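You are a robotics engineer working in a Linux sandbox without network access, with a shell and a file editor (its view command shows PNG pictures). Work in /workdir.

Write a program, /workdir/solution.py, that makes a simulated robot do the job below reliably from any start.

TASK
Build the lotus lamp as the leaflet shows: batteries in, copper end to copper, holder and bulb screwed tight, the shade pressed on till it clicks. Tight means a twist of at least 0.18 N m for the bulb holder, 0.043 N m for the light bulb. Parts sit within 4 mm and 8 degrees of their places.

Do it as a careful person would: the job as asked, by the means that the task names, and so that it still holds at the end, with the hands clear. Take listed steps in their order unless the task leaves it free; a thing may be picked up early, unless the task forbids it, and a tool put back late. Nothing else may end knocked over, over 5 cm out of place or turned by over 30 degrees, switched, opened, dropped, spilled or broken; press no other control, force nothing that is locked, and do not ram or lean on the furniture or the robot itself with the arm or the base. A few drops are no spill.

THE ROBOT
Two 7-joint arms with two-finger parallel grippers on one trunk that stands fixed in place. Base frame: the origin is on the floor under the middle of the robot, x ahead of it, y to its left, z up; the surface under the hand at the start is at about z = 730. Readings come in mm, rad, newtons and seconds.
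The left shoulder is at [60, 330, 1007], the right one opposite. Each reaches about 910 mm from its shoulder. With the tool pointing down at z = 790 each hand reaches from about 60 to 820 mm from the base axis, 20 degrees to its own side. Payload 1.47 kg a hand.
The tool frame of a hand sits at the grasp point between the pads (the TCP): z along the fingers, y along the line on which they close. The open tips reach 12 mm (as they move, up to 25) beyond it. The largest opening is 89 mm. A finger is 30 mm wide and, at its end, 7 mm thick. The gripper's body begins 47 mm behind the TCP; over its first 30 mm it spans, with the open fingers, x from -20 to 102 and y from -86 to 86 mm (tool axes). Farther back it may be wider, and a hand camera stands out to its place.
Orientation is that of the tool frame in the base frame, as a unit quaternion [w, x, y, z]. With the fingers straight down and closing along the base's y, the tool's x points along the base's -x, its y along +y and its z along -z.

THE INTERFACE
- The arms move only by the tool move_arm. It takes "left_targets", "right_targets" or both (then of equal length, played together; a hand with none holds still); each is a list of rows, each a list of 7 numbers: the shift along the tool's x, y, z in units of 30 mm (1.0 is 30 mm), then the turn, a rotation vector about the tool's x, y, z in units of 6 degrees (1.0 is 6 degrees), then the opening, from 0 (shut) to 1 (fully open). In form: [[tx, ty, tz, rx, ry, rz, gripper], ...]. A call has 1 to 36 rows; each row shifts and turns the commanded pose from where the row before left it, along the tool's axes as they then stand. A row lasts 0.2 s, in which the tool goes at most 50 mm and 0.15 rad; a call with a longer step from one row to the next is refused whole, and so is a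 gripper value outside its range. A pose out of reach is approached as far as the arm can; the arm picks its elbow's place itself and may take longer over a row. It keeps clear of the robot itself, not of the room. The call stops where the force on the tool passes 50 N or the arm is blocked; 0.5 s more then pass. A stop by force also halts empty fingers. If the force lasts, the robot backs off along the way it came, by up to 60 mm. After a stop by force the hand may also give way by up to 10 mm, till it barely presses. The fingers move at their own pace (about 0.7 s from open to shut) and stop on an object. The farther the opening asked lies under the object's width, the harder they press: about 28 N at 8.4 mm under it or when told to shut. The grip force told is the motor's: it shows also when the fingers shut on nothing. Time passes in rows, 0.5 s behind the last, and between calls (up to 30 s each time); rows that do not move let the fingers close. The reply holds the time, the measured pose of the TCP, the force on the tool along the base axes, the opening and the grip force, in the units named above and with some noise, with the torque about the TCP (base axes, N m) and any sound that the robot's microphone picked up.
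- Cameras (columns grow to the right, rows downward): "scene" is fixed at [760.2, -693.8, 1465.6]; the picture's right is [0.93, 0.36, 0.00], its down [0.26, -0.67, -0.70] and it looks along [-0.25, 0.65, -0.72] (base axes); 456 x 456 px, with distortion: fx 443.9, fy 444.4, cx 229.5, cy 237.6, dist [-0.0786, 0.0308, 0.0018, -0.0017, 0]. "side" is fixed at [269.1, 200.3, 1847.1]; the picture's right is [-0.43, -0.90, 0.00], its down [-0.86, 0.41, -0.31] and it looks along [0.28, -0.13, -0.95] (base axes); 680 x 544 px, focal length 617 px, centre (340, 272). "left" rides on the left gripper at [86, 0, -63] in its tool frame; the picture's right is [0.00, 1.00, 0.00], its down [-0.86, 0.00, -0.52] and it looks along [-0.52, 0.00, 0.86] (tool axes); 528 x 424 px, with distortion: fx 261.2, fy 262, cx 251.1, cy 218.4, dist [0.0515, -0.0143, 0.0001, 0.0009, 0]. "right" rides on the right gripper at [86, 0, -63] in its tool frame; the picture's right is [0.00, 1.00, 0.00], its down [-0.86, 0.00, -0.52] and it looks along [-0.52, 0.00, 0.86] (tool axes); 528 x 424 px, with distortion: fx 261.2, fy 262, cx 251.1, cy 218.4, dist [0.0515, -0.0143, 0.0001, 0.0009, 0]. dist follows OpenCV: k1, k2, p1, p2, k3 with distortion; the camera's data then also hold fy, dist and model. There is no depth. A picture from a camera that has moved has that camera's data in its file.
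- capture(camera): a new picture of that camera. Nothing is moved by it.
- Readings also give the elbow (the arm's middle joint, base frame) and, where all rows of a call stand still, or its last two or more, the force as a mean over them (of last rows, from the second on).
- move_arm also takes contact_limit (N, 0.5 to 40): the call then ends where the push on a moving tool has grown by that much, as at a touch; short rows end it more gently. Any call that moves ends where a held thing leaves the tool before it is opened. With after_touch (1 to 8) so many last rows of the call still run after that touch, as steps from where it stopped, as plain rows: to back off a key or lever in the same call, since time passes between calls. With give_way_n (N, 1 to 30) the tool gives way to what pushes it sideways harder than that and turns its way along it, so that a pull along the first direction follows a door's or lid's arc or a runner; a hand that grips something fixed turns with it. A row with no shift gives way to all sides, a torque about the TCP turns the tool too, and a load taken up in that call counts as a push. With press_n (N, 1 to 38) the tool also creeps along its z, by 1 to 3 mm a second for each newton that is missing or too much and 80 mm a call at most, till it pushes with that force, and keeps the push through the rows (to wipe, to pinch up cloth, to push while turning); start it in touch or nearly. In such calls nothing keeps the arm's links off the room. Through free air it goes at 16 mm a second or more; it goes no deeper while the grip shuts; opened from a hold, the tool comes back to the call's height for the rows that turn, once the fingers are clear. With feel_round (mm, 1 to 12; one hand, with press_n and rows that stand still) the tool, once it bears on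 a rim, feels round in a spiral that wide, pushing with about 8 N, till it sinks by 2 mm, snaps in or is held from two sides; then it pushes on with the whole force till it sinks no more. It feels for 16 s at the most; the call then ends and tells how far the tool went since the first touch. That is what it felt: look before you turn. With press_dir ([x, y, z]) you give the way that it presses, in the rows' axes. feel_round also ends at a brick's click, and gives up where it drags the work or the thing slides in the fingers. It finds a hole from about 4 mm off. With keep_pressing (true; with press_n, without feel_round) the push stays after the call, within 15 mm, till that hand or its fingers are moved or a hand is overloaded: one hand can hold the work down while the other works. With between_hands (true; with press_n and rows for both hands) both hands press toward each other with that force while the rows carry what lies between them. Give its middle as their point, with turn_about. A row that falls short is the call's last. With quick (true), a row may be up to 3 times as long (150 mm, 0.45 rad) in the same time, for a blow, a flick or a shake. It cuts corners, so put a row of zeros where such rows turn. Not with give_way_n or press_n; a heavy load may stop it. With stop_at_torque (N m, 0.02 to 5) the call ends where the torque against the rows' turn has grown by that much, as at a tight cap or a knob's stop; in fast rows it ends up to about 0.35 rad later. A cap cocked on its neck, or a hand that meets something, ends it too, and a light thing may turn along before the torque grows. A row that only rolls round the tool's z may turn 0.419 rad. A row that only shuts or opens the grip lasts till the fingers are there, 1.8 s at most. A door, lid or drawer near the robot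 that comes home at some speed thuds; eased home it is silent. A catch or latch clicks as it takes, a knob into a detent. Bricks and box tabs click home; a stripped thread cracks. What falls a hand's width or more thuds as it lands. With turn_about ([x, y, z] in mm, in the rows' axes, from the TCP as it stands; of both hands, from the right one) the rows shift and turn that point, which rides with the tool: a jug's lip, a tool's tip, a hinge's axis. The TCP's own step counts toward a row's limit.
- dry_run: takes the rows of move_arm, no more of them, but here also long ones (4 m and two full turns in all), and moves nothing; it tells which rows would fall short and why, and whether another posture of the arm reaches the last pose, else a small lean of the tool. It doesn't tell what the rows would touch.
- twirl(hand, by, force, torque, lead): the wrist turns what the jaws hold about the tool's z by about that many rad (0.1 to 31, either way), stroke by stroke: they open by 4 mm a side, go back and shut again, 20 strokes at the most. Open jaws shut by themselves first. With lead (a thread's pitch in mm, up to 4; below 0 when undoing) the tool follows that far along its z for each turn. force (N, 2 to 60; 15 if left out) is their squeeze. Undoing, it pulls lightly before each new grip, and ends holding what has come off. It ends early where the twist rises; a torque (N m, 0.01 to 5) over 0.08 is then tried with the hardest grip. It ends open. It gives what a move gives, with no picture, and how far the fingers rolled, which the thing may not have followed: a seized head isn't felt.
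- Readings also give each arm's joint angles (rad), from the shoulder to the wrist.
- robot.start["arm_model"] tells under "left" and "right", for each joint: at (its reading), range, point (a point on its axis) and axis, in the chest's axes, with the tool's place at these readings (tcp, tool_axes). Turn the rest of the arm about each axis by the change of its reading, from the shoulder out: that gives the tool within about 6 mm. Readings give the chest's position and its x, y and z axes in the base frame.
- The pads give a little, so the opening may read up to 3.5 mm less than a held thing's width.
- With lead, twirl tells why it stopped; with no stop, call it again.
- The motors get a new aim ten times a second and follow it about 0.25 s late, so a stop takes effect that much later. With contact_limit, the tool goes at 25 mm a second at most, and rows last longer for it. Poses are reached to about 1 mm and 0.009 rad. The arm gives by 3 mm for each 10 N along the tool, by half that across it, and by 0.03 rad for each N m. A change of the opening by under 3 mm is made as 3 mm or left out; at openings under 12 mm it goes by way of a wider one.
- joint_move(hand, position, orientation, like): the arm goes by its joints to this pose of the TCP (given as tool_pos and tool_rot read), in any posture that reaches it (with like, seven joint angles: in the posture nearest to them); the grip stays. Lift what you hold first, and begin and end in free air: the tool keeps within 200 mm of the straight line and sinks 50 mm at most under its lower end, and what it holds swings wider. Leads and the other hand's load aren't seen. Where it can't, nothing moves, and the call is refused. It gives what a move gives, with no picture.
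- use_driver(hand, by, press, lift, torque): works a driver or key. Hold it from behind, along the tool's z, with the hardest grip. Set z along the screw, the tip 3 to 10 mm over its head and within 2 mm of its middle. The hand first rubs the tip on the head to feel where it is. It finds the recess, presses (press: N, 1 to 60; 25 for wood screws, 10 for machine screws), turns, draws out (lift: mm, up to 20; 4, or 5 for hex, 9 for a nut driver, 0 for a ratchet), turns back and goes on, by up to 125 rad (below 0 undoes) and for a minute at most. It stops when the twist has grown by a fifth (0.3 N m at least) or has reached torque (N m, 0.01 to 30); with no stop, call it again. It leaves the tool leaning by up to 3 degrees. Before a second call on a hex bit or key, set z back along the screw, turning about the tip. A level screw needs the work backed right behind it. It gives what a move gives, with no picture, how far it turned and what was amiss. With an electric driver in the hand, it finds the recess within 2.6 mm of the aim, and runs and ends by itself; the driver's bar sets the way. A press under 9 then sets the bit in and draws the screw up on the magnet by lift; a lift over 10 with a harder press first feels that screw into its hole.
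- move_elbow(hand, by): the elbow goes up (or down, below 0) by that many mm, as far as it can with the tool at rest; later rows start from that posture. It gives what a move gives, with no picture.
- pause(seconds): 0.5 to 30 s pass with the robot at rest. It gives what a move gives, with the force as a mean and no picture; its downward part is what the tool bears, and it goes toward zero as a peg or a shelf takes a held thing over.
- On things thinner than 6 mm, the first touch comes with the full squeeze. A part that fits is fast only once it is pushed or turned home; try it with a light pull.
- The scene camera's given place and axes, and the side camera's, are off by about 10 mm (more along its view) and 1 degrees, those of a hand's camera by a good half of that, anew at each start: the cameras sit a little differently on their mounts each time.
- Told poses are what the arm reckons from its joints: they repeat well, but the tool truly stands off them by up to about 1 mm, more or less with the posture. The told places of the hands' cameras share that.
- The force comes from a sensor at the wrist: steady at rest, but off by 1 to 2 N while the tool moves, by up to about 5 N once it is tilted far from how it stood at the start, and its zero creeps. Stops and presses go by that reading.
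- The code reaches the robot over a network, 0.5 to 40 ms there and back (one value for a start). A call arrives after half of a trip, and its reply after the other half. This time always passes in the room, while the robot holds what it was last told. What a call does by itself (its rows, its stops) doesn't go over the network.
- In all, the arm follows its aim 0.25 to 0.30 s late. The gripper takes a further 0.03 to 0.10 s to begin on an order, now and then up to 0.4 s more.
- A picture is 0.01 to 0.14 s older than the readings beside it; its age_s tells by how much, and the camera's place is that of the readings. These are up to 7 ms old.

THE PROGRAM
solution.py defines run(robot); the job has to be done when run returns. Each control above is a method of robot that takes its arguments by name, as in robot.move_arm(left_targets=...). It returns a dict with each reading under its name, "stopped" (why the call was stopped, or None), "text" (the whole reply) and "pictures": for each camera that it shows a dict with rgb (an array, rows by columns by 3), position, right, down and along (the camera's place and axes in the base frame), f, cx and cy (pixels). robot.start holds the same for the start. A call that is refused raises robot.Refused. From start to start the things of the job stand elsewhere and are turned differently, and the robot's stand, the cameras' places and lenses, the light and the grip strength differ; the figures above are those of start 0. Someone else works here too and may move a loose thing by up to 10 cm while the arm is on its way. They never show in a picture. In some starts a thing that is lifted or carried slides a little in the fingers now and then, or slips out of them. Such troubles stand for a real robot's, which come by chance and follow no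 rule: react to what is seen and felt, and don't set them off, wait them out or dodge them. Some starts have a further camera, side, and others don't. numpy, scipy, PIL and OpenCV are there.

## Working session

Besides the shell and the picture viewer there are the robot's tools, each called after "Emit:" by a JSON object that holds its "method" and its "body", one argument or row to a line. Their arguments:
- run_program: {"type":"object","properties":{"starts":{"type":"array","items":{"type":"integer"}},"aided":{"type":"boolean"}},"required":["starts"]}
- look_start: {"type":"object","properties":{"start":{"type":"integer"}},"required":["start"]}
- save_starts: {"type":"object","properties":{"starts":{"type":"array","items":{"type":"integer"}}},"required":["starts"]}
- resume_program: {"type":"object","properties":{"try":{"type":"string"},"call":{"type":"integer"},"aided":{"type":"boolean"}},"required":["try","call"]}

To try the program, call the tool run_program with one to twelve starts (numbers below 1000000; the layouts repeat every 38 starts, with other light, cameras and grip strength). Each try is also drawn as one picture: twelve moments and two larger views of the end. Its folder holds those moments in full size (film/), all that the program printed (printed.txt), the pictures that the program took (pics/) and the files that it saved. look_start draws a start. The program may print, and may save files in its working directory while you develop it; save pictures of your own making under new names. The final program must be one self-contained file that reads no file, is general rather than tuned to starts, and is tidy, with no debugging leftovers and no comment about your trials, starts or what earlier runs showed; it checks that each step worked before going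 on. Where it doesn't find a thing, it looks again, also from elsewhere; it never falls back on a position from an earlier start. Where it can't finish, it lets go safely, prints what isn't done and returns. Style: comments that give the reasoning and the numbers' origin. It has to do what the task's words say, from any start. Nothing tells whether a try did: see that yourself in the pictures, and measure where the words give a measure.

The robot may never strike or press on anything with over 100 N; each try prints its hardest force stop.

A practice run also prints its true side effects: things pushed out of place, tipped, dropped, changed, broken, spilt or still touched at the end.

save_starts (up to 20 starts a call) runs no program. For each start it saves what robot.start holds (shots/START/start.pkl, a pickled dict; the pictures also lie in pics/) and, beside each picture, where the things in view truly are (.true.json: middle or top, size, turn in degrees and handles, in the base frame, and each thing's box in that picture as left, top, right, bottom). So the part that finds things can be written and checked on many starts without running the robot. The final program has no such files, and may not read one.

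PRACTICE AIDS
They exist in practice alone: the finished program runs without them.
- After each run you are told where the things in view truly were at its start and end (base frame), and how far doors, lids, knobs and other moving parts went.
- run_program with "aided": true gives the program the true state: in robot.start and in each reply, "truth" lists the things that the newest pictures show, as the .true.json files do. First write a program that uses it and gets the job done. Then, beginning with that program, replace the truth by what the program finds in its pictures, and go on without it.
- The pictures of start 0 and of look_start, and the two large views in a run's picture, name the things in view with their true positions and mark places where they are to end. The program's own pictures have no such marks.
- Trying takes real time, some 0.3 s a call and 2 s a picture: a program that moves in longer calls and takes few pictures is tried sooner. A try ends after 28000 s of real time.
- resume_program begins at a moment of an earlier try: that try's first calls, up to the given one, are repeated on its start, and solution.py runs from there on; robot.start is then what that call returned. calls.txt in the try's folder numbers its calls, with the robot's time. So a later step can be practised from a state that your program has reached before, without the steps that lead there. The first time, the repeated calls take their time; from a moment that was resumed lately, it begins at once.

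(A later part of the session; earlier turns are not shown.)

```bash
cd /workdir && cat src/a_base.py src/b_arm.py
```

```text
import itertools

import cv2
import numpy as np
from scipy.optimize import least_squares
from scipy.spatial.transform import Rotation

UP = np.array([0.0, 0.0, 1.0])
TABLE = 730.0           # given height of the table top
BOARD = TABLE + 6       # the two parts boards are 6 mm thick
FULL_GAP = 88.8         # finger gap that the opening 1 reads


class Trouble(Exception):
    """A step did not go as planned; it can be tried again after a fresh look."""


class Askew(Trouble):
    """A part has been seen to sit badly; it can be taken again from there without a fresh look."""


# ---------------------------------------------------------------- geometry
# Poses are 4 x 4 matrices in the base frame, lengths are in mm, angles in degrees.

def unit(v):
    return v / np.maximum(np.linalg.norm(v, axis=-1, keepdims=True), 1e-9)


def wrap(angle, period=360.0):
    return (angle + period / 2) % period - period / 2


def bearing(v):
    return np.degrees(np.arctan2(v[1], v[0]))


def level(angle):
    """The level unit vector with that bearing."""
    return np.array([np.cos(np.radians(angle)), np.sin(np.radians(angle)), 0.0])


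def turn(vector):
    """Rotation matrix of a rotation vector in degrees."""
    return cv2.Rodrigues(np.radians(np.array(vector, float)))[0]


def turn_vector(rot):
    return np.degrees(Rotation.from_matrix(rot).as_rotvec())


def swing(a, b):
    """Rotation vector of the shortest turn that takes direction a to direction b."""
    axis = np.cross(a, b)
    return unit(axis) * np.degrees(np.arctan2(np.linalg.norm(axis), a @ b))


def pose(position=(0, 0, 0), rot=np.eye(3)):
    result = np.eye(4)
    result[:3, :3], result[:3, 3] = rot, position
    return result


def shifted(frame, by):
    return pose(frame[:3, 3] + by, frame[:3, :3])


def carry(frame, points):
    return points @ frame[:3, :3].T + frame[:3, 3]


inverse = np.linalg.inv
FINGERS_DOWN = np.diag([1.0, -1.0, -1.0])


def tool(yaw, lean=0.0):
    """Tool orientation with the camera side toward yaw and the fingers leaning toward that side."""
    return turn(UP * yaw) @ turn([0, -lean, 0]) @ FINGERS_DOWN


def split(rot):
    """A tool orientation as (swing of the fingers from straight down, yaw of the camera side)."""
    tip = swing(-UP, rot[:, 2])
    return tip, bearing(turn(-tip) @ rot[:, 0])


# ---------------------------------------------------------------- the arms

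CAMERA = np.array([86.0, 0.0, -63.0])   # given place of a hand's camera in the tool frame
CAMERA_TILT = 31.0                      # it looks back toward the fingers by this much


def fingertip(gap):
    """How far the tips reach beyond the TCP: they swing on 55 mm links, 12 open and 25 nearly shut."""
    return np.sqrt(55 ** 2 - (gap / 2 - 8.93) ** 2) - 30.04


def gripper_boxes(gap):
    """The hand as boxes (lowest and highest corner) in the tool frame: six for the fingers, then the rest."""
    pad, tip = gap / 2, fingertip(gap)
    finger = np.array([[[-15.5, pad, tip - 11], [15.5, pad + 7.5, tip]],
                       [[-16, pad, tip - 46], [16, pad + 14, tip - 11]],
                       [[-16, pad, tip - 75], [16, pad + 23, tip - 46]]])
    rest = [[[-12, -pad - 45, -100], [12, pad + 45, tip - 60]],     # knuckles
            [[-26, -55, -85], [26, 55, -46]],                       # palm
            [[-60, -48, -330], [42, 48, -83]],                      # motor and wrist
            [[24, -15, -130], [116, 15, -75]],                      # camera on its bracket
            [[76, -15, -75], [104, 15, -62]]]                       # the camera's front
    return np.concatenate([finger, np.sort(finger * [1, -1, 1], axis=1), rest])


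def corners(box):
    return np.array(list(itertools.product(*box.T)))


def hand_cloud(hand):
    return carry(hand, np.vstack([box_edges(*box)[::5, 0] for box in gripper_boxes(FULL_GAP)]))


class Arm:
    """One arm. Rows count from the commanded pose, so that pose is tracked here."""

    def __init__(self, robot, side):
        self.robot, self.side = robot, side
        self.sign = 1 if side == "left" else -1
        self.shoulder = np.array([60.0, 330.0 * self.sign, 1007.0])
        self.mount = np.zeros(6)        # how the camera sits off its told place
        self.heard = ""
        self.read(robot.start)
        self.command, self.adrift = self.pose, False
        self.opening = min(1.0, self.gap / FULL_GAP)

    def read(self, reply):
        w, x, y, z = reply[self.side + "_tool_rot"]
        self.pose = pose(reply[self.side + "_tool_pos"], Rotation.from_quat([x, y, z, w]).as_matrix())
        self.force = np.array(reply[self.side + "_wrist_force"])
        self.gap = reply[self.side + "_finger_gap"]
        self.squeeze = reply[self.side + "_finger_force"]
        self.joints = np.degrees(reply[self.side + "_joint angles"])
        self.stopped = reply.get("stopped") or ""
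        self.heard += " ".join(line for line in reply.get("text", "").splitlines() if "heard" in line)

    def distance(self, point):
        return np.linalg.norm(point[..., :2] - self.shoulder[:2], axis=-1)

    def heading(self, point):
        return bearing(point[:2] - self.shoulder[:2])

    def roll(self, goal):
        """About how far the last joint stands from the middle of its range of +-175 degrees."""
        return wrap(split(goal[:3, :3])[1] - self.heading(goal[:3, 3]))

    def wrist(self, goal):
        """Where the forearm ends: 247 up the tool and 76 beside it, toward the shoulder (from the arm's model)."""
        along, joint = goal[:3, 2], goal[:3, 3] - 247 * goal[:3, 2]
        toward = self.shoulder - joint
        return joint + 76 * unit(toward - along * (toward @ along))

    def stretch(self, goal):
        return np.linalg.norm(self.wrist(goal) - self.shoulder)

    def strain(self, goal):
        """A cost that is 0 for an easy pose and grows toward the ends of the arm's range."""
        stretch, roll = self.stretch(goal), abs(self.roll(goal))
        if not 175 < stretch < 632 or roll > 168:
            return np.inf
        # Where the tool comes into line with the forearm, the wrist may flip over.
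        reach = unit(self.wrist(goal) - self.shoulder)
        bend = np.arctan2(goal[:3, 2] @ unit(reach * reach[2] - UP), goal[:3, 2] @ reach) - self.fold(stretch)
        return (0.3 * max(0, stretch - 600, (250 - stretch) / 2) + 0.15 * max(0, roll - 90) + max(0, roll - 140)
                + 0.25 * max(0, 20 - np.degrees(bend)))

    @staticmethod
    def fold(stretch):
        """The angle in rad between the forearm (351 long, after an upper arm of 298) and the line to the shoulder."""
        return np.arccos(np.clip((stretch ** 2 + 351 ** 2 - 298 ** 2) / (2 * stretch * 351), -1, 1))

    def forearm(self, goal):
        """Points along the forearm, taking the elbow to be up."""
        wrist, fold = self.wrist(goal), self.fold(self.stretch(goal))
        back = unit(self.shoulder - wrist)
        return np.linspace(wrist, wrist + 351 * (np.cos(fold) * back + np.sin(fold) * unit(UP - back * back[2])), 7)

    def path(self, goals, step=45.0):
        """Poses, one a row, through the goals. The yaw takes the way round that the last joint allows."""
        at, (tip, yaw) = self.command[:3, 3], split(self.command[:3, :3])
        near = self.heading(at) + self.sign * self.joints[6]
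        yaw = near + wrap(yaw - near)
        poses = []
        for goal in goals:
            to, (to_tip, to_yaw) = goal[:3, 3], split(goal[:3, :3])
            if abs(wrap(to_yaw - yaw)) < 25 and np.linalg.norm(to - at) < 150:
                to_yaw = yaw + wrap(to_yaw - yaw)
            else:
                to_yaw = self.heading(to) + self.roll(goal)
            angle = np.linalg.norm(to_tip - tip) + abs(to_yaw - yaw)
            count = int(max(np.linalg.norm(to - at) / step, angle / min(8.0, step))) + 1    # a row may turn 8.6
            for t in np.arange(1, count + 1) / count:
                rot = turn(tip + (to_tip - tip) * t) @ tool(yaw + (to_yaw - yaw) * t)
                poses.append(pose(at + (to - at) * t, rot))
            at, tip, yaw = to, to_tip, to_yaw
        return poses

    def rows(self, poses):
        steps = [inverse(a) @ b for a, b in zip([self.command] + poses, poses)]
        rows = [np.r_[s[:3, 3] / 30, turn_vector(s[:3, :3]) / 6, self.opening] for s in steps]
        return {self.side + "_targets": np.round(rows, 6).tolist()}

    def can_reach(self, *goals):
        poses = self.path(goals)
        poses = poses[::-(len(poses) // 36 + 1)][::-1]
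        verdict = self.robot.dry_run(**self.rows(poses))["text"]
        if "every row is in reach" not in verdict: say("      dry:", len(poses), verdict[:260].replace(chr(10), " "))  # DBG
        return "every row is in reach" in verdict

    def run(self, poses, **options):
        for first in range(0, len(poses), 36):
            batch = poses[first:first + 36]
            self.read(self.robot.move_arm(**self.rows(batch), **options))
            self.command = batch[-1]
            if self.stopped:
                break

    def lose_track(self):
        self.command, self.adrift = self.pose, True

    def move(self, *goals, gap=None, step=45.0, free=True):
        """Goes through the goals and checks the arrival. free: the tool ends touching nothing."""
        if gap is not None:
            self.opening = min(1.0, gap / FULL_GAP)
        self.run(self.path(goals, step) + [goals[-1]])
        miss = inverse(self.command) @ self.pose
        far = np.linalg.norm(miss[:3, 3]) > 6 or np.linalg.norm(turn_vector(miss[:3, :3])) > 3
        if self.stopped or (far and not self.adrift):
            self.lose_track()
            raise Trouble(f"the {self.side} hand did not arrive ({self.stopped or 'out of reach'})")
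        if free:
            # The joints stick by about 0.5 mm, so one reading corrects only a third of the belief.
            share = 1.0 if self.adrift else 0.35
            self.command = self.command @ pose(miss[:3, 3] * share, turn(turn_vector(miss[:3, :3]) * share))
            self.adrift = False

    def touch(self, goal, limit, step=4.0):
        """Goes straight toward the goal; true if a push of that many newtons ended it early."""
        start = self.command[:3, 3]
        self.run(self.path([goal], step), contact_limit=limit)
        if not self.stopped:
            return False
        if "as much as was asked" not in self.stopped:
            self.lose_track()
            raise Trouble(f"the {self.side} hand was stopped ({self.stopped})")
        way = unit(goal[:3, 3] - start)
        self.command = pose(start + way * ((self.pose[:3, 3] - start) @ way), goal[:3, :3])
        return True

    def fingers(self, gap):
        self.opening = min(1.0, gap / FULL_GAP)
        self.run([self.command] * 3)

    def press(self, newtons, **options):
        """Pushes straight down, however the tool stands."""
        self.run([self.command] * 2, press_n=newtons, press_dir=(-self.command[2, :3]).tolist(), **options)
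        self.lose_track()

    def twirl(self, **options):
        """Turns what lies between the fingers clockwise; true once the twist has reached the torque asked."""
        self.read(self.robot.twirl(hand=self.side, **options))
        self.lose_track()
        self.opening = min(1.0, self.gap / FULL_GAP)
        return "rose to the torque" in self.stopped

    def pose_at(self, joints):
        """The tool's pose at these joint angles, by the arm's model."""
        model, frame = self.robot.start["arm_model"][self.side], pose(self.shoulder * UP)
        for angle, point, axis in zip(joints - np.degrees(model["at"]), model["point"], model["axis"]):
            frame = frame @ pose(point, turn(angle * np.array(axis))) @ pose(-np.array(point))
        return frame @ pose(model["tcp"], np.transpose(model["tool_axes"]))

    def rest(self, aside=0):
        """Goes up and beside the work (aside: degrees farther out), into the posture that leaves each joint most room."""
        posture = np.array([-15 - 7 * self.sign - aside, -26, 0, 122, 0, 84, 0])
        if abs(posture - self.joints).max() < 5:
            return
        self.move(self.drawn_in(shifted(self.command, UP * max(0, 1090 - self.command[2, 3]))))
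        # Turning a flipped wrist back swings the tool widely, which joint_move allows only in stages.
        flipped = self.joints[5] < 10 or abs(self.joints[4]) > 110
        for joints in np.linspace(self.joints, posture, 5 if flipped else 2)[1:]:
            goal = self.pose_at(joints)
            x, y, z, w = Rotation.from_matrix(goal[:3, :3]).as_quat().tolist()
            self.read(self.robot.joint_move(hand=self.side, position=goal[:3, 3].tolist(),
                                            orientation=[w, x, y, z], like=np.radians(joints).tolist()))
            self.lose_track()

    def drawn_in(self, goal):
        """The goal, moved level toward the shoulder as far as the arm's length demands."""
        while self.stretch(goal) > 625 and self.distance(goal[:3, 3]) > 300:
            goal = shifted(goal, -10 * level(self.heading(goal[:3, 3])))
        return goal

    def look(self):
        return View(self.robot.capture(camera=self.side)["pictures"][self.side], self)
```

```bash
cd /workdir && cat src/h_plan.py src/i_bench.py
```

```text
# ---------------------------------------------------------------- planning

FLIP = turn([180, 0, 0])


def box_distance(hand, boxes, points):
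    """How far the points keep from the boxes of a hand at this pose, 40 at most; below 0 if one is inside."""
    local = (points - hand[:3, 3]) @ hand[:3, :3]
    local = local[((local > boxes[:, 0].min(0) - 40) & (local < boxes[:, 1].max(0) + 40)).all(1), None]
    return np.maximum(boxes[:, 0] - local, local - boxes[:, 1]).max(2).min(initial=40)


class Room:
    """What an arm has to keep clear of: the ground, and points on everything that stands on it."""

    def __init__(self, ground, clouds):
        self.ground, self.points = ground, np.vstack(clouds)
        self.tall = self.points[self.points[:, 2] > TABLE + 100][::3]

    def headroom(self, hand, boxes):
        points = carry(hand, np.vstack([corners(box) for box in boxes]))
        return (points[:, 2] - self.ground(points)).min()

    def clearance(self, arm, hand, boxes):
        forearm = np.linalg.norm(self.tall[:, None] - arm.forearm(hand), axis=2).min(initial=100) - 60
        return min(box_distance(hand, boxes, self.points), forearm)

    def routes(self, arm, goal, boxes):
        """Ways for the hand to get to the goal, the clearest and shortest first."""
        start, routes = arm.command, [[goal]]
        for height in (860, 940, 1010, 1070, 1120):
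            if height > min(start[2, 3], goal[2, 3]):
                up, over = (arm.drawn_in(shifted(end, UP * max(0, height - end[2, 3]))) for end in (start, goal))
                heading = arm.heading(start[:3, 3] + goal[:3, 3] - arm.shoulder)
                near = pose([*(arm.shoulder + 400 * level(heading))[:2], height], tool(heading))
                routes += [[up, goal], [over, goal], [up, over, goal], [up, near, over, goal]]

        def cost(route):
            total = 0
            for hand in arm.path(route, 30):
                space = min(self.clearance(arm, hand, boxes), self.headroom(hand, boxes))
                total += 1 + max(0, 35 - space) ** 2 / 25 + 200 * (space < 3) + min(arm.strain(hand) / 5, 30)
            return total

        return sorted(routes, key=cost)

    def viewpoints(self, arm, point, distance):
        """Two poses from which the camera sees the point from 50 degrees apart, or None."""
        sight = turn([0, 8 - CAMERA_TILT, 0]) @ UP      # 8 degrees off the camera's axis, away from the fingers
        boxes = gripper_boxes(FULL_GAP)
        for back, aside, lean in itertools.product((0, 40, 90), (0, 35, -35, 70, -70), (15, 35, -5, 55, -25)):
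            yaw = arm.heading(point) + aside
            rots = [turn(level(yaw) * side) @ tool(yaw, lean) for side in (-25, 25)]
            hands = [pose(point - rot @ (CAMERA + (distance + back) * sight), rot) for rot in rots]
            if all(arm.strain(hand) < 6 and self.clearance(arm, hand, boxes) > 20
                   and self.headroom(hand, boxes) > 20 for hand in hands):
                return hands
        return None

    def grasps(self, arm, thing, fall=0):
        """Ways to take the thing, best first, each as (cost, pose of the hand, width gripped).

        fall is the cost of a grasp with which the hand cannot follow the part down the stem.
        """
        kind, found = thing.kind, []
        for cost, rot, lean, frame in self.approaches(arm, thing, fall):
            # The costs found below only add, so later approaches cannot beat what is there.
            while found and found[0][0] <= cost:
                yield found.pop(0)
            options = [option for grip in kind.grips for beside in (0, -5, 5, -10, 10)
                       for option in self.settle(arm, Thing(kind, frame), rot, lean, grip, beside)]
            found += [(cost + more, hand, width) for more, hand, width in sorted(options, key=lambda o: o[0])[:2]]
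            found.sort(key=lambda option: option[0])
        yield from found

    @staticmethod
    def approaches(arm, thing, fall):
        """Tool orientations whose pads lie nearly along the thing's axis, with a cost for each, cheapest first."""
        kind, found = thing.kind, []
        # The stem passes behind the hand from a lean of -40 degrees on, and in front of the camera from 60 on.
        leans = [(lean, abs(lean) / 3 + fall) for lean in range(-30, 51, 10)] + [(-40, 12), (-45, 14), (60, 16)]
        if kind.rolls or kind is STEM:
            leans += [(lean, 6 + abs(lean - 90) / 3) for lean in range(75, 121, 15)]
        if kind is BATTERY:     # leaning along it lets the hand pass the stem
            leans = [(90 + lean, abs(lean - 42) / 3) for lean in range(24, 61, 6)]
        # A leaf is taken across its blades or, with a corner of each finger in their hollow, along them.
        sides = [side + by for side in range(0, 360, 90) for by in (0, 7, -7)] if kind is LEAF else range(0, 360, 10)
        frames = [thing.frame]
        if kind in (BATTERY, SLEEVE, SPACER):       # either end may point to the camera's side
            frames.append(thing.frame @ pose(2 * kind.shape.middle * (kind is not BATTERY), FLIP))
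        for frame, side, (lean, cost), twist in itertools.product(frames, sides, leans, (0, 6, -6, 12, -12)):
            rot = frame[:3, :3] @ turn(level(side) * twist) @ tool(side, lean)
            slant = np.degrees(np.arccos(np.clip(-rot[2, 2], -1, 1)))
            if slant < 66 and (twist == 0 or lean < 55):
                hand = pose(carry(frame, UP * kind.grips[0][1]) - 22 * rot[:, 2], rot)
                cost += arm.strain(hand) + abs(twist) + slant / 8 + abs(arm.roll(hand)) / 40
                found.append((cost, rot, lean, frame))
        return sorted((entry for entry in found if np.isfinite(entry[0])), key=lambda entry: entry[0])[:400]

    def settle(self, arm, thing, rot, lean, grip, beside):
        """Sinks the fingers over the thing as deep as they can go; gives that grasp, if it holds."""
        width, low, high = grip
        shut, narrow, spread = (gripper_boxes(width + more) for more in (1, 4, 9))
        tip, axis = fingertip(width), thing.frame[:3, 2]
        line = carry(thing.frame, np.arange(low, high)[:, None] * UP)
        hand = pose(line.mean(0) - rot @ [beside, 0, tip - 12], rot)
        back = (1.2 - self.headroom(hand, shut[[0, 3]])) / -rot[2, 2]
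        if lean < 70:
            tips = carry(inverse(thing.frame) @ hand, np.vstack([corners(shut[0]), corners(shut[3])]))
            back = max(back, (low - tips[:, 2].min()) / -(rot[:, 2] @ axis))
        for more in (0, 1.5, 3, 4.5):
            raised = hand @ pose([0, 0, -max(back, 0) - more])
            x, _, z = carry(inverse(raised), line).T
            held = np.flatnonzero((abs(x) < 14) & (z < tip - (2.5 if abs(lean - 90) < 20 else 0.5)))
            if len(held) < 3:
                return
            own = min(box_distance(raised, boxes, thing.cloud) for boxes in (shut, narrow))
            space = min(self.clearance(arm, raised @ pose([0, 0, -up]), spread) for up in (0, 25))
            if own > -1.6 and space > -3 and self.headroom(raised, spread[6:]) > 8:
                cost = 2.5 * max(0, 8 - len(held)) + abs(x[held].mean()) / 4 + abs(held.mean() - len(line) / 2) / 4
                yield cost + max(0, 8 - space) ** 2 / 2 + 8 * max(0, -own), raised, width
                return


def upright_in(hand, thing):
    """The thing's frame; of a part with two like ends, the one whose z points up the tool or to the camera's side."""
    if thing.kind in (SLEEVE, SPACER) and thing.frame[:3, 2] @ (hand[:3, 0] - hand[:3, 2]) < 0:
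        return thing.frame @ pose(2 * thing.kind.shape.middle, FLIP)
    return thing.frame


# ---------------------------------------------------------------- looking, fetching and putting down

# Big and strongly coloured parts are sought first, so that their ground is ruled out for the plain ones.
SUPPLY = {COVER: 1, LARGE: 1, MEDIUM: 1, LEAF: 2, CALYX: 1, SHADE: 1, BATTERY: 2, HOLDER: 1, CROWN: 1,
          SLEEVE: 3, SMALL: 1, BULB: 1, SPACER: 2, STAND: 1}

# Where a hand's camera goes to see its half of the table: x, distance from the middle, yaw and lean.
# The wide spread of yaws is what tells how the camera sits on the hand.
LOOKOUTS = [(540, 430, -45, 15), (540, 240, 30, 15), (600, 200, -10, 52), (530, 30, 45, 25),
            (720, 40, 10, 38), (720, 240, -25, 31), (680, 260, 0, 0), (700, 450, 25, 31)]


class Bench:
    """What is known of the table, and the two arms at it: one works, the other watches the lamp."""

    def __init__(self, robot):
        self.arms = [Arm(robot, "left"), Arm(robot, "right")]
        self.lamp = self.leaflet = self.map = None
        self.loose, self.refuted = [], []
        self.worker, self.skew = None, np.zeros(3)      # skew: how far the watcher sees the lamp off the worker's view
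        self.held = None                                # the arm and its part, with the part's frame in the tool's
        self.origin = None                              # that part as it lay
        self.placed = None                              # the seat of a part that is let go but not yet checked

    def other(self, arm):
        return self.arms[1 - self.arms.index(arm)]

    def nearest(self, point):
        return min(self.arms, key=lambda arm: arm.distance(point))

    def ground(self, points):
        on_foot = np.linalg.norm(points[..., :2] - self.lamp.frame[:2, 3], axis=-1) < FOOT.radius + 1
        return np.where(on_foot, self.lamp.frame[2, 3] + FOOT.height, self.map.ground(points))

    def room(self, arm, without=None, lamp=None):
        # The leaflet's marks don't reach to its edges, so they are spread by 45 mm in its plane.
        leaflet = [self.leaflet + [0.5 * z, y, z] for y in (-45, 0, 45) for z in (-45, 0, 45)]
        clouds = [thing.cloud for thing in self.loose if thing is not without]
        return Room(self.ground, clouds + leaflet + [self.lamp.cloud if lamp is None else lamp,
                                                     hand_cloud(self.other(arm).pose)])

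    def survey(self):
        """Looks over the whole table from above the lamp's height and finds the lamp and the loose parts."""
        self.worker, views, marks = None, [], []
        for arm in self.arms:
            arm.rest()
        for arm in self.arms:
            taken = []
            for x, y, yaw, lean in LOOKOUTS:
                eye = np.array([x, 85 + y * arm.sign, 0.0])
                rot = tool(arm.heading(eye) + yaw * arm.sign, lean)
                arm.move(pose([*(eye - rot @ CAMERA)[:2], TABLE + 325], rot), gap=FULL_GAP)
                taken.append(arm.look())
            arm.rest()
            if self.leaflet is None:
                arm.mount, seen = calibrate(taken)
                marks.append(seen)
                say("  mount", arm.mount)  # DBG
            for view in taken:
                view.correct(arm.mount)
            views += taken
        if self.leaflet is None:
            self.leaflet = leaflet_marks(np.vstack(marks))
        lamp = self.lamp or self.find_lamp(views)
        lamp.locate(sorted(views, key=lambda view: np.linalg.norm(view.eye - lamp.frame[:3, 3]))[:4])
        self.lamp = lamp
        for view in views:
            view.hide(lamp.cloud[lamp.body[:, 2] > 40])
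        self.map = Map(views, self.leaflet)
        self.map.free &= ~self.map.footprint(lamp.cloud[lamp.body[:, 2] < 40], 2)
        self.loose = [thing for kind, count in SUPPLY.items() if count > lamp.count(kind)
                      for thing in self.map.find(kind, count - lamp.count(kind), self.refuted)]
        for thing in self.loose: say("  ", thing.kind.name, thing.centre, thing.frame[:3, 2], thing.why)  # DBG

    def find_lamp(self, views):
        for foot in Map(views, self.leaflet).find(FOOT, 1):
            lamp = Lamp(pose([*foot.centre[:2], TABLE]))
            lamp.frame = lamp.search(sorted(views, key=lambda view: np.linalg.norm(view.eye - foot.centre))[:4])[1]
            return lamp
        raise Trouble("the lamp's foot is not to be seen")

    def travel(self, arm, goal, gap=None, then=()):
        """Takes the hand to the goal by a clear way, after which it can also reach the poses in then."""
        boxes = gripper_boxes(max(arm.gap, gap or 0))
        if self.held:
            cloud = self.held[1].cloud
            boxes = np.concatenate([boxes, [[cloud.min(0), cloud.max(0)]]])
        for _ in range(2):
            for route in self.room(arm).routes(arm, goal, boxes)[:3]:
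                if arm.can_reach(*route, *then):
                    return arm.move(*route, gap=gap)
            say("    NO ROUTE", arm.side, goal[:3, 3], arm.joints)  # DBG
            arm.rest()      # the elbow may have wandered into a corner of its range
        raise Trouble(f"the {arm.side} hand cannot get there")

    def make_way(self, arm, point):
        """Takes the other arm away if it is low or near the point, unless it has to watch the lamp there."""
        other = self.other(arm)
        if np.linalg.norm((other.pose - self.post(other))[:3, 3]) < 25 and self.lamp.count(BATTERY) == 2 \
                and (point[1] - self.lamp.frame[1, 3]) * other.sign < 20:
            return
        if other.pose[2, 3] < TABLE + 320 or np.linalg.norm(other.pose[:2, 3] - point[:2]) < 290:
            other.rest(28 * (other.distance(point) < 450))

    def look_at(self, arm, point, distance):
        self.make_way(arm, point)
        hands = self.room(arm).viewpoints(arm, point, distance)
        if hands is None:
            raise Trouble(f"the {arm.side} hand finds no place to look from")
        views = []
        for hand in sorted(hands, key=lambda hand: np.linalg.norm(hand[:3, 3] - arm.pose[:3, 3])):
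            self.travel(arm, hand, FULL_GAP)
            views.append(arm.look())
        return views

    def measure_lamp(self, arm):
        """Finds the lamp with this arm's own camera, whose errors its later moves share."""
        views = self.look_at(arm, carry(self.lamp.frame, UP * 0.65 * self.lamp.top), 190 + 0.35 * self.lamp.top)
        if self.lamp.locate(views) > 25:
            return self.measure_lamp(arm)
        return views

    def post(self, arm):
        """Where an arm stands to watch the lamp: clear of the other hand, with the foot and the top in its picture."""
        return pose(self.lamp.frame[:3, 3] + [0, 215 * arm.sign, 330], tool(90 * arm.sign, -20))

    def take_over(self, arm):
        """Makes this arm the one that works at the lamp, and the other its watcher."""
        if self.worker is not arm:
            self.worker, self.skew = None, np.zeros(3)
            self.to_post(self.other(arm))
            self.measure_lamp(arm)
            self.worker = arm
            seen = self.lamp.match(self.lamp.frame, [self.watch()], 5.0, (30, 30, 2, 0.03, 0.03, 5))[1]
            self.skew = (seen - self.lamp.frame)[:3, 3]
            say("    skew", self.skew)  # DBG
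            if np.linalg.norm(self.skew) > 8:
                raise Trouble("the two cameras disagree on where the lamp stands")

    def to_post(self, arm):
        if np.linalg.norm((arm.pose - self.post(arm))[:3, 3]) > 25:
            self.travel(arm, self.post(arm), FULL_GAP) if not self.held else arm.move(self.post(arm), gap=FULL_GAP)

    def watch(self):
        """The watcher's picture, without what the working hand covers."""
        view = self.other(self.worker).look()
        view.eye = view.eye - self.skew
        view.hide_hand(self.worker.pose, self.worker.gap)
        return view

    def inspect(self, arm, thing):
        """Corrects the thing's frame from two close pictures, which it returns."""
        kind, views = thing.kind, self.look_at(arm, thing.centre, 165 + thing.kind.radius / 2)
        frame, score = best_fit(kind, thing.frame, views, 0.78)
        say("    inspect", round(score, 2), carry(frame, kind.shape.middle), frame[:3, 2], carry(frame, kind.shape.middle) - thing.centre)  # DBG
        draw(kind.shape, frame, views, "inspect " + kind.name)  # DBG
        if score < 0.45:
            self.refuted.append(thing.centre)
            raise Trouble(f"the {kind.name} is not where it was seen")
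        thing.frame = frame
        return views

    def plan_grasp(self, arm, thing, suits, fall=0):
        """The best grasp that suits what is to be done with the part, as (cost, hand, width), or None."""
        for grasp in itertools.islice(self.room(arm, thing).grasps(arm, thing, fall), 80):
            if suits(arm, inverse(grasp[1]) @ upright_in(grasp[1], thing)):
                return grasp
        return None

    def fetch(self, kind, suits, fall=0):
        """Takes up a part of the kind, in a way for which suits(arm, the part's frame in the tool's) holds."""
        thing = next((thing for thing in self.loose if thing.kind is kind), None)
        if thing is None:
            raise Trouble(f"no {kind.name} is to be seen")
        arm, watched = self.nearest(thing.centre), kind is not BATTERY
        if watched:
            self.take_over(arm)
        views = self.inspect(arm, thing)
        grasp = self.plan_grasp(arm, thing, suits, fall)
        if grasp is None or grasp[0] > 30:
            second = self.plan_grasp(self.other(arm), thing, suits, fall)
            say("    other arm", grasp and grasp[0], second and second[0])  # DBG
            if second and (grasp is None or second[0] + 12 < grasp[0]):
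                arm = self.other(arm)
                if watched:
                    self.take_over(arm)
                views = self.inspect(arm, thing)
                grasp = self.plan_grasp(arm, thing, suits, fall)
        if grasp is None:
            self.refuted.append(thing.centre)
            raise Trouble(f"there is no way to grip the {kind.name}")
        say("    cost", round(grasp[0], 1))  # DBG
        self.grip(arm, thing, views, *grasp[1:])
        self.loose.remove(thing)
        arm.move(arm.drawn_in(shifted(arm.command, UP * 25)), step=15)
        arm.move(arm.drawn_in(shifted(arm.command, UP * 45)))
        return arm

    def grip(self, arm, thing, views, hand, width):
        kind = thing.kind
        thing.frame = upright_in(hand, thing)
        grip = inverse(thing.frame) @ hand
        say("    grasp", arm.side, hand[:3, 3], hand[:3, 2], round(arm.roll(hand)), "in part", grip[:3, 3], grip[:3, 2])  # DBG
        self.travel(arm, hand @ pose([0, 0, -45]), width + 9, [hand])
        # Someone may have moved it meanwhile, so it is looked at once more from right above.
        last = arm.look()
        before, thing.frame = thing.centre, fit(kind.shape, thing.frame, views + [last] * 2, 2.0, (2, 2, 1, 2, 2, 2))
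        score = agreement(kind.shape, thing.frame, [last])
        say("    last look", round(score, 2), thing.centre - before)  # DBG
        draw(kind.shape, thing.frame, [last], "last")  # DBG
        if score < 0.3:
            raise Trouble(f"the {kind.name} has moved")
        hand = shifted(hand, thing.centre - before)
        arm.move(hand @ pose([0, 0, -20]))
        if arm.touch(hand, 4):
            say("    touched", round((inverse(arm.pose) @ hand)[2, 3], 1))  # DBG
            # Between petals the fingers go deeper once they have been narrowed.
            arm.fingers(width + 3.5)
            arm.touch(hand, 4, 1.5)
            say("    then", round((inverse(arm.pose) @ hand)[2, 3], 1), arm.force)  # DBG
            if (inverse(arm.pose) @ hand)[2, 3] > 5:
                raise Trouble(f"the fingers met something beside the {kind.name}")
        arm.fingers(0)
        say("    gap", arm.gap, arm.squeeze, arm.force)  # DBG
        if not -4 < arm.gap - width < 3:
            raise Trouble(f"the fingers did not close on the {kind.name}")
        # The pads centre the part and turn its axis along them.
        frame = inverse(arm.pose) @ thing.frame
        axis, middle = frame[:3, 2], carry(frame, UP * np.mean(kind.grips[0][1:]))
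        frame = pose(middle * [1, 0, 1], turn(swing(axis, unit(axis * [1, 0, 1])))) @ shifted(frame, -middle)
        self.held, self.origin = (arm, Thing(kind, frame)), thing

    def check_grip(self, views):
        """Measures how the part sits in the fingers, since it may have slid."""
        arm, part = self.held
        guess, closing = arm.pose @ part.frame, arm.pose[:3, 1]
        across = unit(np.cross(closing, guess[:3, 2]))
        axes = np.c_[across, closing, np.cross(across, closing)]
        frame = fit(part.kind.shape, guess, views, 4.0, (3, 0.5, 3, 1.5, 8, 8), axes)
        score = agreement(part.kind.shape, frame, views)
        say("    in hand", round(score, 2), (carry(frame, part.kind.shape.middle) - carry(guess, part.kind.shape.middle)) @ axes, turn_vector(frame[:3, :3] @ guess[:3, :3].T) @ axes, arm.gap)  # DBG
        draw(part.kind.shape, frame, views, "in hand")  # DBG
        if arm.gap < 5 or score < 0.25:
            raise Trouble(f"the {part.kind.name} is not in the fingers as it was taken")
        # How it was taken is known better than the pictures tell it, so only a clear slide counts.
        if part.kind is BATTERY or np.linalg.norm(carry(frame, part.kind.shape.middle) - self.carried().centre) > 2.5 \
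                or np.linalg.norm(turn_vector(frame[:3, :3] @ guess[:3, :3].T)) > 2.5:
            part.frame = inverse(arm.pose) @ frame

    def carried(self):
        arm, part = self.held
        return Thing(part.kind, arm.pose @ part.frame)

    def let_go(self, arm, room=8):
        arm.fingers(min(arm.gap + room, FULL_GAP))
        self.held = None

    def rise(self, arm):
        """Lifts the hand clear; near the lamp straight up, till the fingers and their load are above it."""
        lowest = min(arm.pose[2, 3] - 25, self.carried().cloud[:, 2].min() if self.held else np.inf)
        near = np.linalg.norm((arm.pose - self.lamp.frame)[:2, 3]) < 110
        lift = (self.lamp.frame[2, 3] + self.lamp.top + 12 if near else TABLE + 70) - lowest
        if lift > 0:
            goal = shifted(arm.command, UP * lift)
            arm.move(goal if near and arm.stretch(goal) < 640 else arm.drawn_in(goal), step=25)

    def put_back(self):
        """Sets the part in the fingers down where it came from."""
        arm, part = self.held
        if arm.gap > 5:
            self.rise(arm)
            hand = self.origin.frame @ inverse(part.frame)
            self.travel(arm, arm.drawn_in(shifted(hand, UP * 70)), then=[hand])
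            arm.move(shifted(hand, UP * 15))
            arm.touch(shifted(hand, -UP), 4)
        self.let_go(arm)

    def clear_hands(self):
        """Brings both hands to rest, empty, from wherever a step has left them."""
        if self.held:
            try:
                self.put_back()
            except Trouble as trouble:
                print(f"Setting a part down: {trouble}.")
                arm = self.held[0]
                arm.touch(shifted(arm.command, UP * (TABLE - self.carried().cloud[:, 2].min())), 4)
                self.let_go(arm)
        for arm in sorted(self.arms, key=lambda arm: -arm.pose[2, 3]):
            if arm.squeeze > 5:
                self.let_go(arm)
            if self.lamp:
                self.rise(arm)
            arm.rest()
```

```bash
cd /workdir && cat src/e_parts.py src/g_lamp.py src/dbg.py
```

```text
# ---------------------------------------------------------------- the parts
# Sizes were measured in close pictures. A part's z runs up its hole from its underside.

# Colours in the pictures' tones, counted from the grey of the table.
MOSS, GREEN, DULL_GREEN, LEAF_GREEN = (-0.7, -0.28, 0), (-0.85, -0.88, 0.1), (-0.9, -0.65, 0.17), (-0.9, -1.2, 0.16)
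PINK, PALE_PINK, WHITE, BLACK = (-0.07, 0.72, -0.04), (0.09, 0.29, -0.02), (0.22, 0, 0), (-1.1, 0, 0)
YELLOW, AMBER, BLUE, COPPER = (-0.2, 0.16, 1.3), (-0.35, 0.35, 1.2), (-0.5, -0.32, -0.83), (-0.3, 0.47, 0.73)
GREY, WOOD, SHADED_WOOD = (0, 0, 0), (-0.19, 0.21, 0.45), (-0.9, 0.28, 0.57)


class Kind:
    """A kind of part.

    paints: its colours, each with the heights between which it shows.
    grips: where the pads may close on it, as (width, lowest height for the fingertips, highest height).
    rolls: it may be found lying.
    """

    def __init__(self, name, shape, paints=(), grips=(), rolls=False, cloud=None):
        self.name, self.shape, self.paints, self.grips, self.rolls = name, shape, paints, grips, rolls
        self.cloud = shape.surface() if cloud is None else cloud
        self.height = shape.profile[-1, 1]
        self.radius = np.linalg.norm(self.cloud[:, :2], axis=1).max()
        self.period = 360 / shape.fold if shape.fold > 1 else 0     # after this turn it looks the same; 0 if round


class Thing:
    def __init__(self, kind, frame):
        self.kind, self.frame = kind, frame

    @property
    def centre(self):
        return carry(self.frame, self.kind.shape.middle)

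    @property
    def cloud(self):
        return carry(self.frame, self.kind.cloud)


def turned(profile, sharp, *holes, **more):
    """A shape whose profile has sharp edges at the listed corners."""
    return Shape(profile, [profile[k] for k in sharp] + list(holes), **more)


def hub(radius, height, petal=(), fold=1):
    """A ring with the 9 mm hole for the stem; petals hide its lower edge."""
    return turned([(radius, 0), (radius, height)], [1] if petal else [0, 1], (4.3, height), petal=petal, fold=fold)


STEM_TOP = 228.0
FOOT_PROFILE = [(59.7, 0), (59.7, 12.5), (58.9, 14)]
CRADLE = 25.0           # a battery lies this far beside the stem, along the foot's x, with its axis 21 high
FOOT = Kind("lamp foot", turned(FOOT_PROFILE, [0, 2], fold=2, blocks=[
    [(25.8, CRADLE - 10.2, 14), (29.8, CRADLE + 10.2, 26.5)],       # contact plate
    [(15.5, CRADLE + 7.5, 14), (25.8, CRADLE + 10.2, 22)],          # the fins beside it
    [(15.5, CRADLE - 10.2, 14), (25.8, CRADLE - 7.5, 22)]]), [(MOSS, 0, 99)])
STEM = Kind("stem", turned([(4, 14), (4, STEM_TOP)], [1]), grips=[(8, 207, 226), (8, 218, 227)])
BATTERY = Kind("battery", turned([(6.8, -25), (6.8, 23.2)], [0, 1], (6.8, 9.2)),
               [(BLUE, -99, 9), (COPPER, 10, 99)], [(13.6, -9, 9)], rolls=True)
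COVER = Kind("foot cover", turned([(54.4, 0), (54.4, 16.7), (49.7, 23.6), (11.7, 23.61), (11.7, 40)],
                                  [0, 1, 2, 4], (4.3, 40)), [(GREEN, 0, 99)], [(23, 27, 40)])
SLEEVE = Kind("stem sleeve", hub(8.8, 16), [(DULL_GREEN, 0, 99)], [(17.6, 2, 16)], rolls=True)
LEAF = Kind("leaf pair", hub(11, 12, [(14, 10.5, 7.4), (22, 16.9, 10.7), (32, 20.6, 13.5), (42, 20.8, 14.7),
                                      (54, 17.1, 14.5), (66, 9.6, 12.7), (76.3, 0, 9.7)], 2),
            [(LEAF_GREEN, 0, 99)], [(22, 3, 12)])
CALYX = Kind("calyx", hub(13.2, 14, [(15, 7.7, 3.8), (20, 10, 4.6), (26, 9.8, 5.6), (32, 6.7, 6.1), (39.5, 0, 7)], 5),
             [(LEAF_GREEN, 0, 99)], [(26, 7, 14)])
LARGE = Kind("large petal tier", hub(11.2, 16, [(43.4, 26.1, 16), (56.2, 22, 20.5), (69, 13.2, 25.6),
                                                (81.7, 0, 31.4)], 6), [(PINK, 0, 99)], [(22, 9, 16)])
MEDIUM = Kind("medium petal tier", hub(11.2, 16, [(37.1, 21.8, 19.4), (45.7, 19.6, 24.5), (54.4, 12, 31.9),
                                                  (63, 0, 41.3)], 6), [(PALE_PINK, 0, 99)], [(22, 9.5, 16)])
SMALL = Kind("small petal tier", hub(11.2, 16, [(33.3, 18.3, 23.4), (37.8, 16.2, 27), (42.4, 10.5, 34.3),
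                                                (46.9, 0, 45.5)], 6), [(WHITE, 16, 16)], [(22, 10.5, 16)])
SPACER = Kind("spacer", hub(9.2, 9), [(WHITE, 0, 99)], [(18, 1.5, 9)], rolls=True)
CROWN = Kind("stamen crown", hub(12.2, 10), [(YELLOW, 10, 10)], [(42.6, 2, 10)],
             cloud=np.vstack([hub(12.2, 10).surface(), circle(21.3, 3, 3), circle(21.3, 8, 3)]))    # with its stamens
HOLDER = Kind("bulb holder", turned([(16.1, 0), (16.1, 19), (11.8, 19.01), (11.8, 33)], [0, 1, 3], (7.3, 33)),
              [(BLACK, 0, 99)], [(32, 8, 19), (23.6, 21, 33)], rolls=True)
BULB = Kind("light bulb", turned([(5, 0), (6.3, 2), (6.3, 14), (7.6, 14.01), (11, 22), (11.15, 35.7), (7.8, 43),
                                  (3, 45)], [3]), [(WHITE, 17, 99)], [(22.2, 21, 37)], rolls=True)
SHADE = Kind("shade", turned([(15.7, 0), (17, 8), (20.5, 18), (22, 30), (19.7, 42), (14.5, 52), (6, 60), (3, 63)],
                             [0], (12, 0)), [(AMBER, 0, 99)], [(44, 23, 37)], rolls=True)
STAND = Kind("wooden ring", turned([(13, 0), (13, 10)], [0, 1], (8, 10)), [(SHADED_WOOD, 10, 10)])

# The leaflet's order after the batteries: kind, height of its underside above the table
# (the hubs' heights summed up) and the turn of its petals from the foot's y, across the batteries.
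STACK = [(COVER, 14, 0), (SLEEVE, 54, 0), (LEAF, 70, 60), (SLEEVE, 82, 0), (LEAF, 98, 150), (SLEEVE, 110, 0),
         (CALYX, 126, 0), (LARGE, 140, 0), (SPACER, 156, 0), (MEDIUM, 165, 30), (SPACER, 181, 0),
         (SMALL, 190, 0), (CROWN, 206, 0), (HOLDER, 216, 0), (BULB, 236, 0), (SHADE, 236, 0)]



# ---------------------------------------------------------------- the lamp

SURE = 0.56     # the lamp's agreement is above this where it stands, and near 0.2 elsewhere


class Lamp:
    """The foot and its stem, with the parts put on so far. It is fitted to pictures like one shape."""

    middle = np.zeros(3)

    def __init__(self, frame):
        self.frame, self.parts = frame, []      # the parts' frames count from the foot's
        self.body, self.girth = np.zeros((0, 3)), np.zeros(320)
        self.add(FOOT, pose())
        self.add(STEM, pose())

    def add(self, kind, frame):
        self.parts.append(Thing(kind, frame))
        self.body = np.vstack([self.body, self.parts[-1].cloud])
        if kind is not BATTERY:
            radius, height = kind.shape.profile.T
            self.girth = np.maximum(self.girth, np.interp(np.arange(320) - frame[2, 3], height, radius, 0, 0))

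    def count(self, kind):
        return sum(part.kind is kind for part in self.parts)

    @property
    def cloud(self):
        return carry(self.frame, self.body)

    @property
    def top(self):
        return self.body[:, 2].max()

    def edges(self, eye):
        """As for a shape, without the edges inside another part or behind one."""
        found = [(part.frame, *part.kind.shape.edges(carry(inverse(part.frame), eye))) for part in self.parts]
        points = np.vstack([carry(frame, points) for frame, points, _ in found])
        normals = np.vstack([normals @ frame[:3, :3].T for frame, _, normals in found])
        sight = points[:, None] + unit(eye - points)[:, None] * np.array([[2, 6, 12, 20]]).T
        girth = self.girth[np.clip(np.round(sight[..., 2]).astype(int), 0, len(self.girth) - 1)]
        seen = (np.hypot(sight[..., 0], sight[..., 1]) > girth - 1).all(1)

        # A depth map with cells of 0.014 rad, in which the body's points leave few holes.
        rays = (np.vstack([self.body, points]) - eye) @ turn(swing(UP, unit(UP * 120 - eye)))
        depth = np.linalg.norm(rays, axis=1)
        cell = np.round((rays[:, :2] / depth[:, None] + 1) / 0.014) @ [150, 1]
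        nearest = np.full(150 * 150, np.inf)
        np.minimum.at(nearest, cell.astype(int), depth)
        seen &= (depth < nearest[cell.astype(int)] + 30)[len(self.body):]
        return points[seen], normals[seen]

    def match(self, guess, views, reach=3.0, slack=(30, 30, 0.03, 0.03, 0.03, 5)):
        frame = fit(self, guess, views, reach, slack)
        return agreement(self, frame, views), frame

    def locate(self, views, least=0.0):
        """Corrects the frame from the pictures, if it is off by more than least, and tells by how much."""
        score, frame = self.match(self.frame, views)
        say("    lamp", round(score, 2), frame[:3, 3], round(bearing(frame[:3, 0]), 1), (frame - self.frame)[:2, 3])  # DBG
        if score < SURE:
            found = self.search(views)
            say("    SEARCHED", round(found[0], 2), found[1][:3, 3], round(bearing(found[1][:3, 0]), 1), found[1][:3, 2])  # DBG
            if found[0] > score + 0.05:
                score, frame = found
        if score < 0.35:
            raise Trouble("the lamp is not where it stood")
        moved = np.linalg.norm(carry(frame, self.body[::50]) - carry(self.frame, self.body[::50]), axis=1).mean()
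        if moved > least:
            self.frame = frame
        return moved

    def search(self, views):
        """Tries every turn; failing that, every place within the 100 mm that a thing may be moved, nearest first."""
        def best(guesses, enough, *how):
            result = (0.0, self.frame)
            for guess in guesses:
                score, frame = self.match(guess, views, *how)
                if score > result[0] + 0.02:
                    result = (score, frame)
                if score > enough:
                    break
            return result

        turns = [pose(rot=turn(UP * yaw)) for yaw in sorted(range(-90, 90, 9), key=abs)]
        score, frame = best([self.frame @ change for change in turns], 1.0)
        if score < SURE:
            steps = sorted(itertools.product(range(-108, 109, 18), repeat=2), key=np.linalg.norm)
            places = [shifted(self.frame, [x, y, 0]) for x, y in steps if np.hypot(x, y) < 115]
            frame = best(places, SURE, 14.0, (30, 30, 0.1, 0.03, 0.03, 0.1))[1]
            frame = best([frame @ change for change in turns], 1.0)[1]
        # It may now stand on a board or across a board's edge, which tips it by 3 degrees.
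        score, frame = self.match(frame, views, 6.0, (30, 30, 4, 1, 1, 5))
        if frame[2, 3] > TABLE + 3.5 or frame[2, 2] < np.cos(np.radians(1.5)):
            return score, frame
        return self.match(pose([*frame[:2, 3], TABLE], turn(UP * bearing(frame[:3, 0]))), views)

    def copper_end(self, side, views):
        """Toward which end of the foot's x, 1 or -1, the cradle on that side of the stem has its copper plate."""
        warmth = {}
        for end in (1, -1):
            plate = np.array([[(end * x, side * CRADLE + y, z) for y in range(-6, 7, 2)]
                              for x, z in ((25.8, 19), (25.8, 23), (27, 26.5), (28.5, 26.5))])
            tones = np.vstack([view.sample(view.tones, carry(self.frame, plate)) for view in views])
            warmth[end] = np.percentile(tones[..., 1] + tones[..., 2], 85)
        say("    copper", side, warmth)  # DBG
        return max(warmth, key=warmth.get)



import builtins, pickle, time, traceback, os
MAX_TROUBLES = 3
def enough():
    _now['k'] += 1
    return _now['k'] >= MAX_TROUBLES
_log = open('log.txt', 'a')
np.set_printoptions(precision=2, suppress=True, linewidth=200)
def say(*a): builtins.print(*a, file=_log, flush=True)
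_now = {'clock': 0, 'n': 0, 't0': time.time(), 'crops': [], 'k': 0}
def clock(): return '%.0f s, call %d, real %.0f' % (_now['clock'], _now['n'], time.time() - _now['t0'])
def where(): return [f'{f.name}:{f.lineno}' for f in traceback.extract_tb(__import__('sys').exc_info()[2])][1:]
_read = Arm.read
def read(self, reply):
    _read(self, reply); _now['clock'] = reply.get('clock', 0)
    self.text = ' | '.join(l for l in reply.get('text', '').split('\n') if not any(k in l for k in ('tool_', 'elbow', 'joint', 'chest', 'finger_', 'wrist_', 'clock', 'mean force')))
    if 'heard' in reply.get('text', ''): say('    HEARD', self.text)
Arm.read = read
_shots = []
def look(self):
    pic = self.robot.capture(camera=self.side)["pictures"][self.side]
    view = View(pic, self); view.number = len(_shots)
    _shots.append(dict(side=self.side, pose=self.pose, gap=self.gap, mount=self.mount, pic={k: (cv2.imencode('.png', np.asarray(v, np.uint8))[1] if k == 'rgb' else v) for k, v in pic.items()}))
    return view
Arm.look = look
_fits = []
def draw(shape, frame, views, label):
    _fits.append((label, frame, [(v.number, v.eye) for v in views]))
    for v in views:
        pts = carry(frame, shape.edges(carry(inverse(frame), v.eye))[0])
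        if not len(pts): continue
        uv = v.project(pts); lo, hi = np.clip(uv.min(0), 0, 528), np.clip(uv.max(0), 0, 528); c = (lo + hi) / 2; h = (hi - lo).max() * .6 + 6; S = 100 / h
        M = np.array([[S, 0, 100 - S * c[0]], [0, S, 100 - S * c[1]]]); im = cv2.warpAffine(v.rgb[..., ::-1].copy(), M, (200, 200), flags=cv2.INTER_CUBIC)
        im = (255 * (im / 255.) ** .8).astype(np.uint8)
        for q in uv[v.shows(pts)]: cv2.circle(im, tuple(int(a * 8) for a in M @ [*q, 1]), 3, (0, 0, 255), -1, cv2.LINE_AA, 3)
        cv2.putText(im, '%d %s' % (v.number, label), (2, 12), cv2.FONT_HERSHEY_SIMPLEX, .42, (0, 255, 255), 1)
        _now['crops'].append(im)
def dump():
    pickle.dump(dict(shots=_shots, fits=_fits, crops=[cv2.imencode('.jpg', c)[1] for c in _now['crops']]), open('dbg.pkl', 'wb'))
class _Counted:
    def __init__(s, r): s._r = r
    def __getattr__(s, k):
        f = getattr(s._r, k)
        if k in ('start', 'Refused'): return f
        def g(**kw):
            r = f(**kw)
            _now['n'] += 1
            return r
        return g
_run = run
def run(robot):
    try: _run(_Counted(robot))
    finally: say('end', clock()); dump()
_states = []
def _kinds(): return {k.name: k for k in globals().values() if isinstance(k, Kind)}
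def snap(job, label, left=None):
    T = lambda t: (t.kind.name, t.frame.copy())
    if job.map is None: return
    _states.append(dict(label=label, call=_now['n'], left=left, lamp=job.lamp.frame.copy(), parts=[T(p) for p in job.lamp.parts[2:]], loose=[T(t) for t in job.loose],
        leaflet=job.leaflet, boards=np.packbits(job.map.boards), table=np.packbits(job.map.table), worker=job.worker and job.worker.side, placed=job.placed, skew=job.skew,
        held=job.held and (job.held[0].side, T(job.held[1])), origin=job.origin and T(job.origin),
        arms=[{k: getattr(a, k) for k in ('mount', 'pose', 'command', 'adrift', 'opening', 'gap', 'joints', 'squeeze', 'force')} for a in job.arms]))
def restore(job, s):
    K = _kinds(); T = lambda t: Thing(K[t[0]], np.array(t[1]))
    job.lamp = Lamp(np.array(s['lamp']))
    for n, f in s['parts']: job.lamp.add(K[n], np.array(f))
    job.loose, job.leaflet, job.skew = [T(t) for t in s['loose']], s['leaflet'], s['skew']
    m = job.map = Map.__new__(Map)
    x, y = np.meshgrid(np.arange(180, 960, CELL), np.arange(-640, 820, CELL), indexing="ij"); m.grid = np.dstack([x, y, np.full(x.shape, TABLE + 15)])
    m.boards, m.table = (np.unpackbits(s[k])[:x.size].reshape(x.shape) > 0 for k in ('boards', 'table')); m.free = m.table.copy()
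    A = {a.side: a for a in job.arms}
    for a, d in zip(job.arms, s['arms']): a.__dict__.update(d)
    job.placed = s.get('placed')
    job.worker = A.get(s['worker']); job.held = s['held'] and (A[s['held'][0]], T(s['held'][1])); job.origin = s['origin'] and T(s['origin'])
def dump():
    pickle.dump(dict(shots=_shots, fits=_fits, states=_states, crops=[cv2.imencode('.jpg', c)[1] for c in _now['crops']]), open('dbg.pkl', 'wb'))
def resume(job, steps):
    if '_RESUME' not in globals(): return steps, False
    import base64, zlib
    s = pickle.loads(zlib.decompress(base64.b64decode(_RESUME))); restore(job, s); _now['n'] = s['call']
    return steps[len(steps) - s['left']:], True
```

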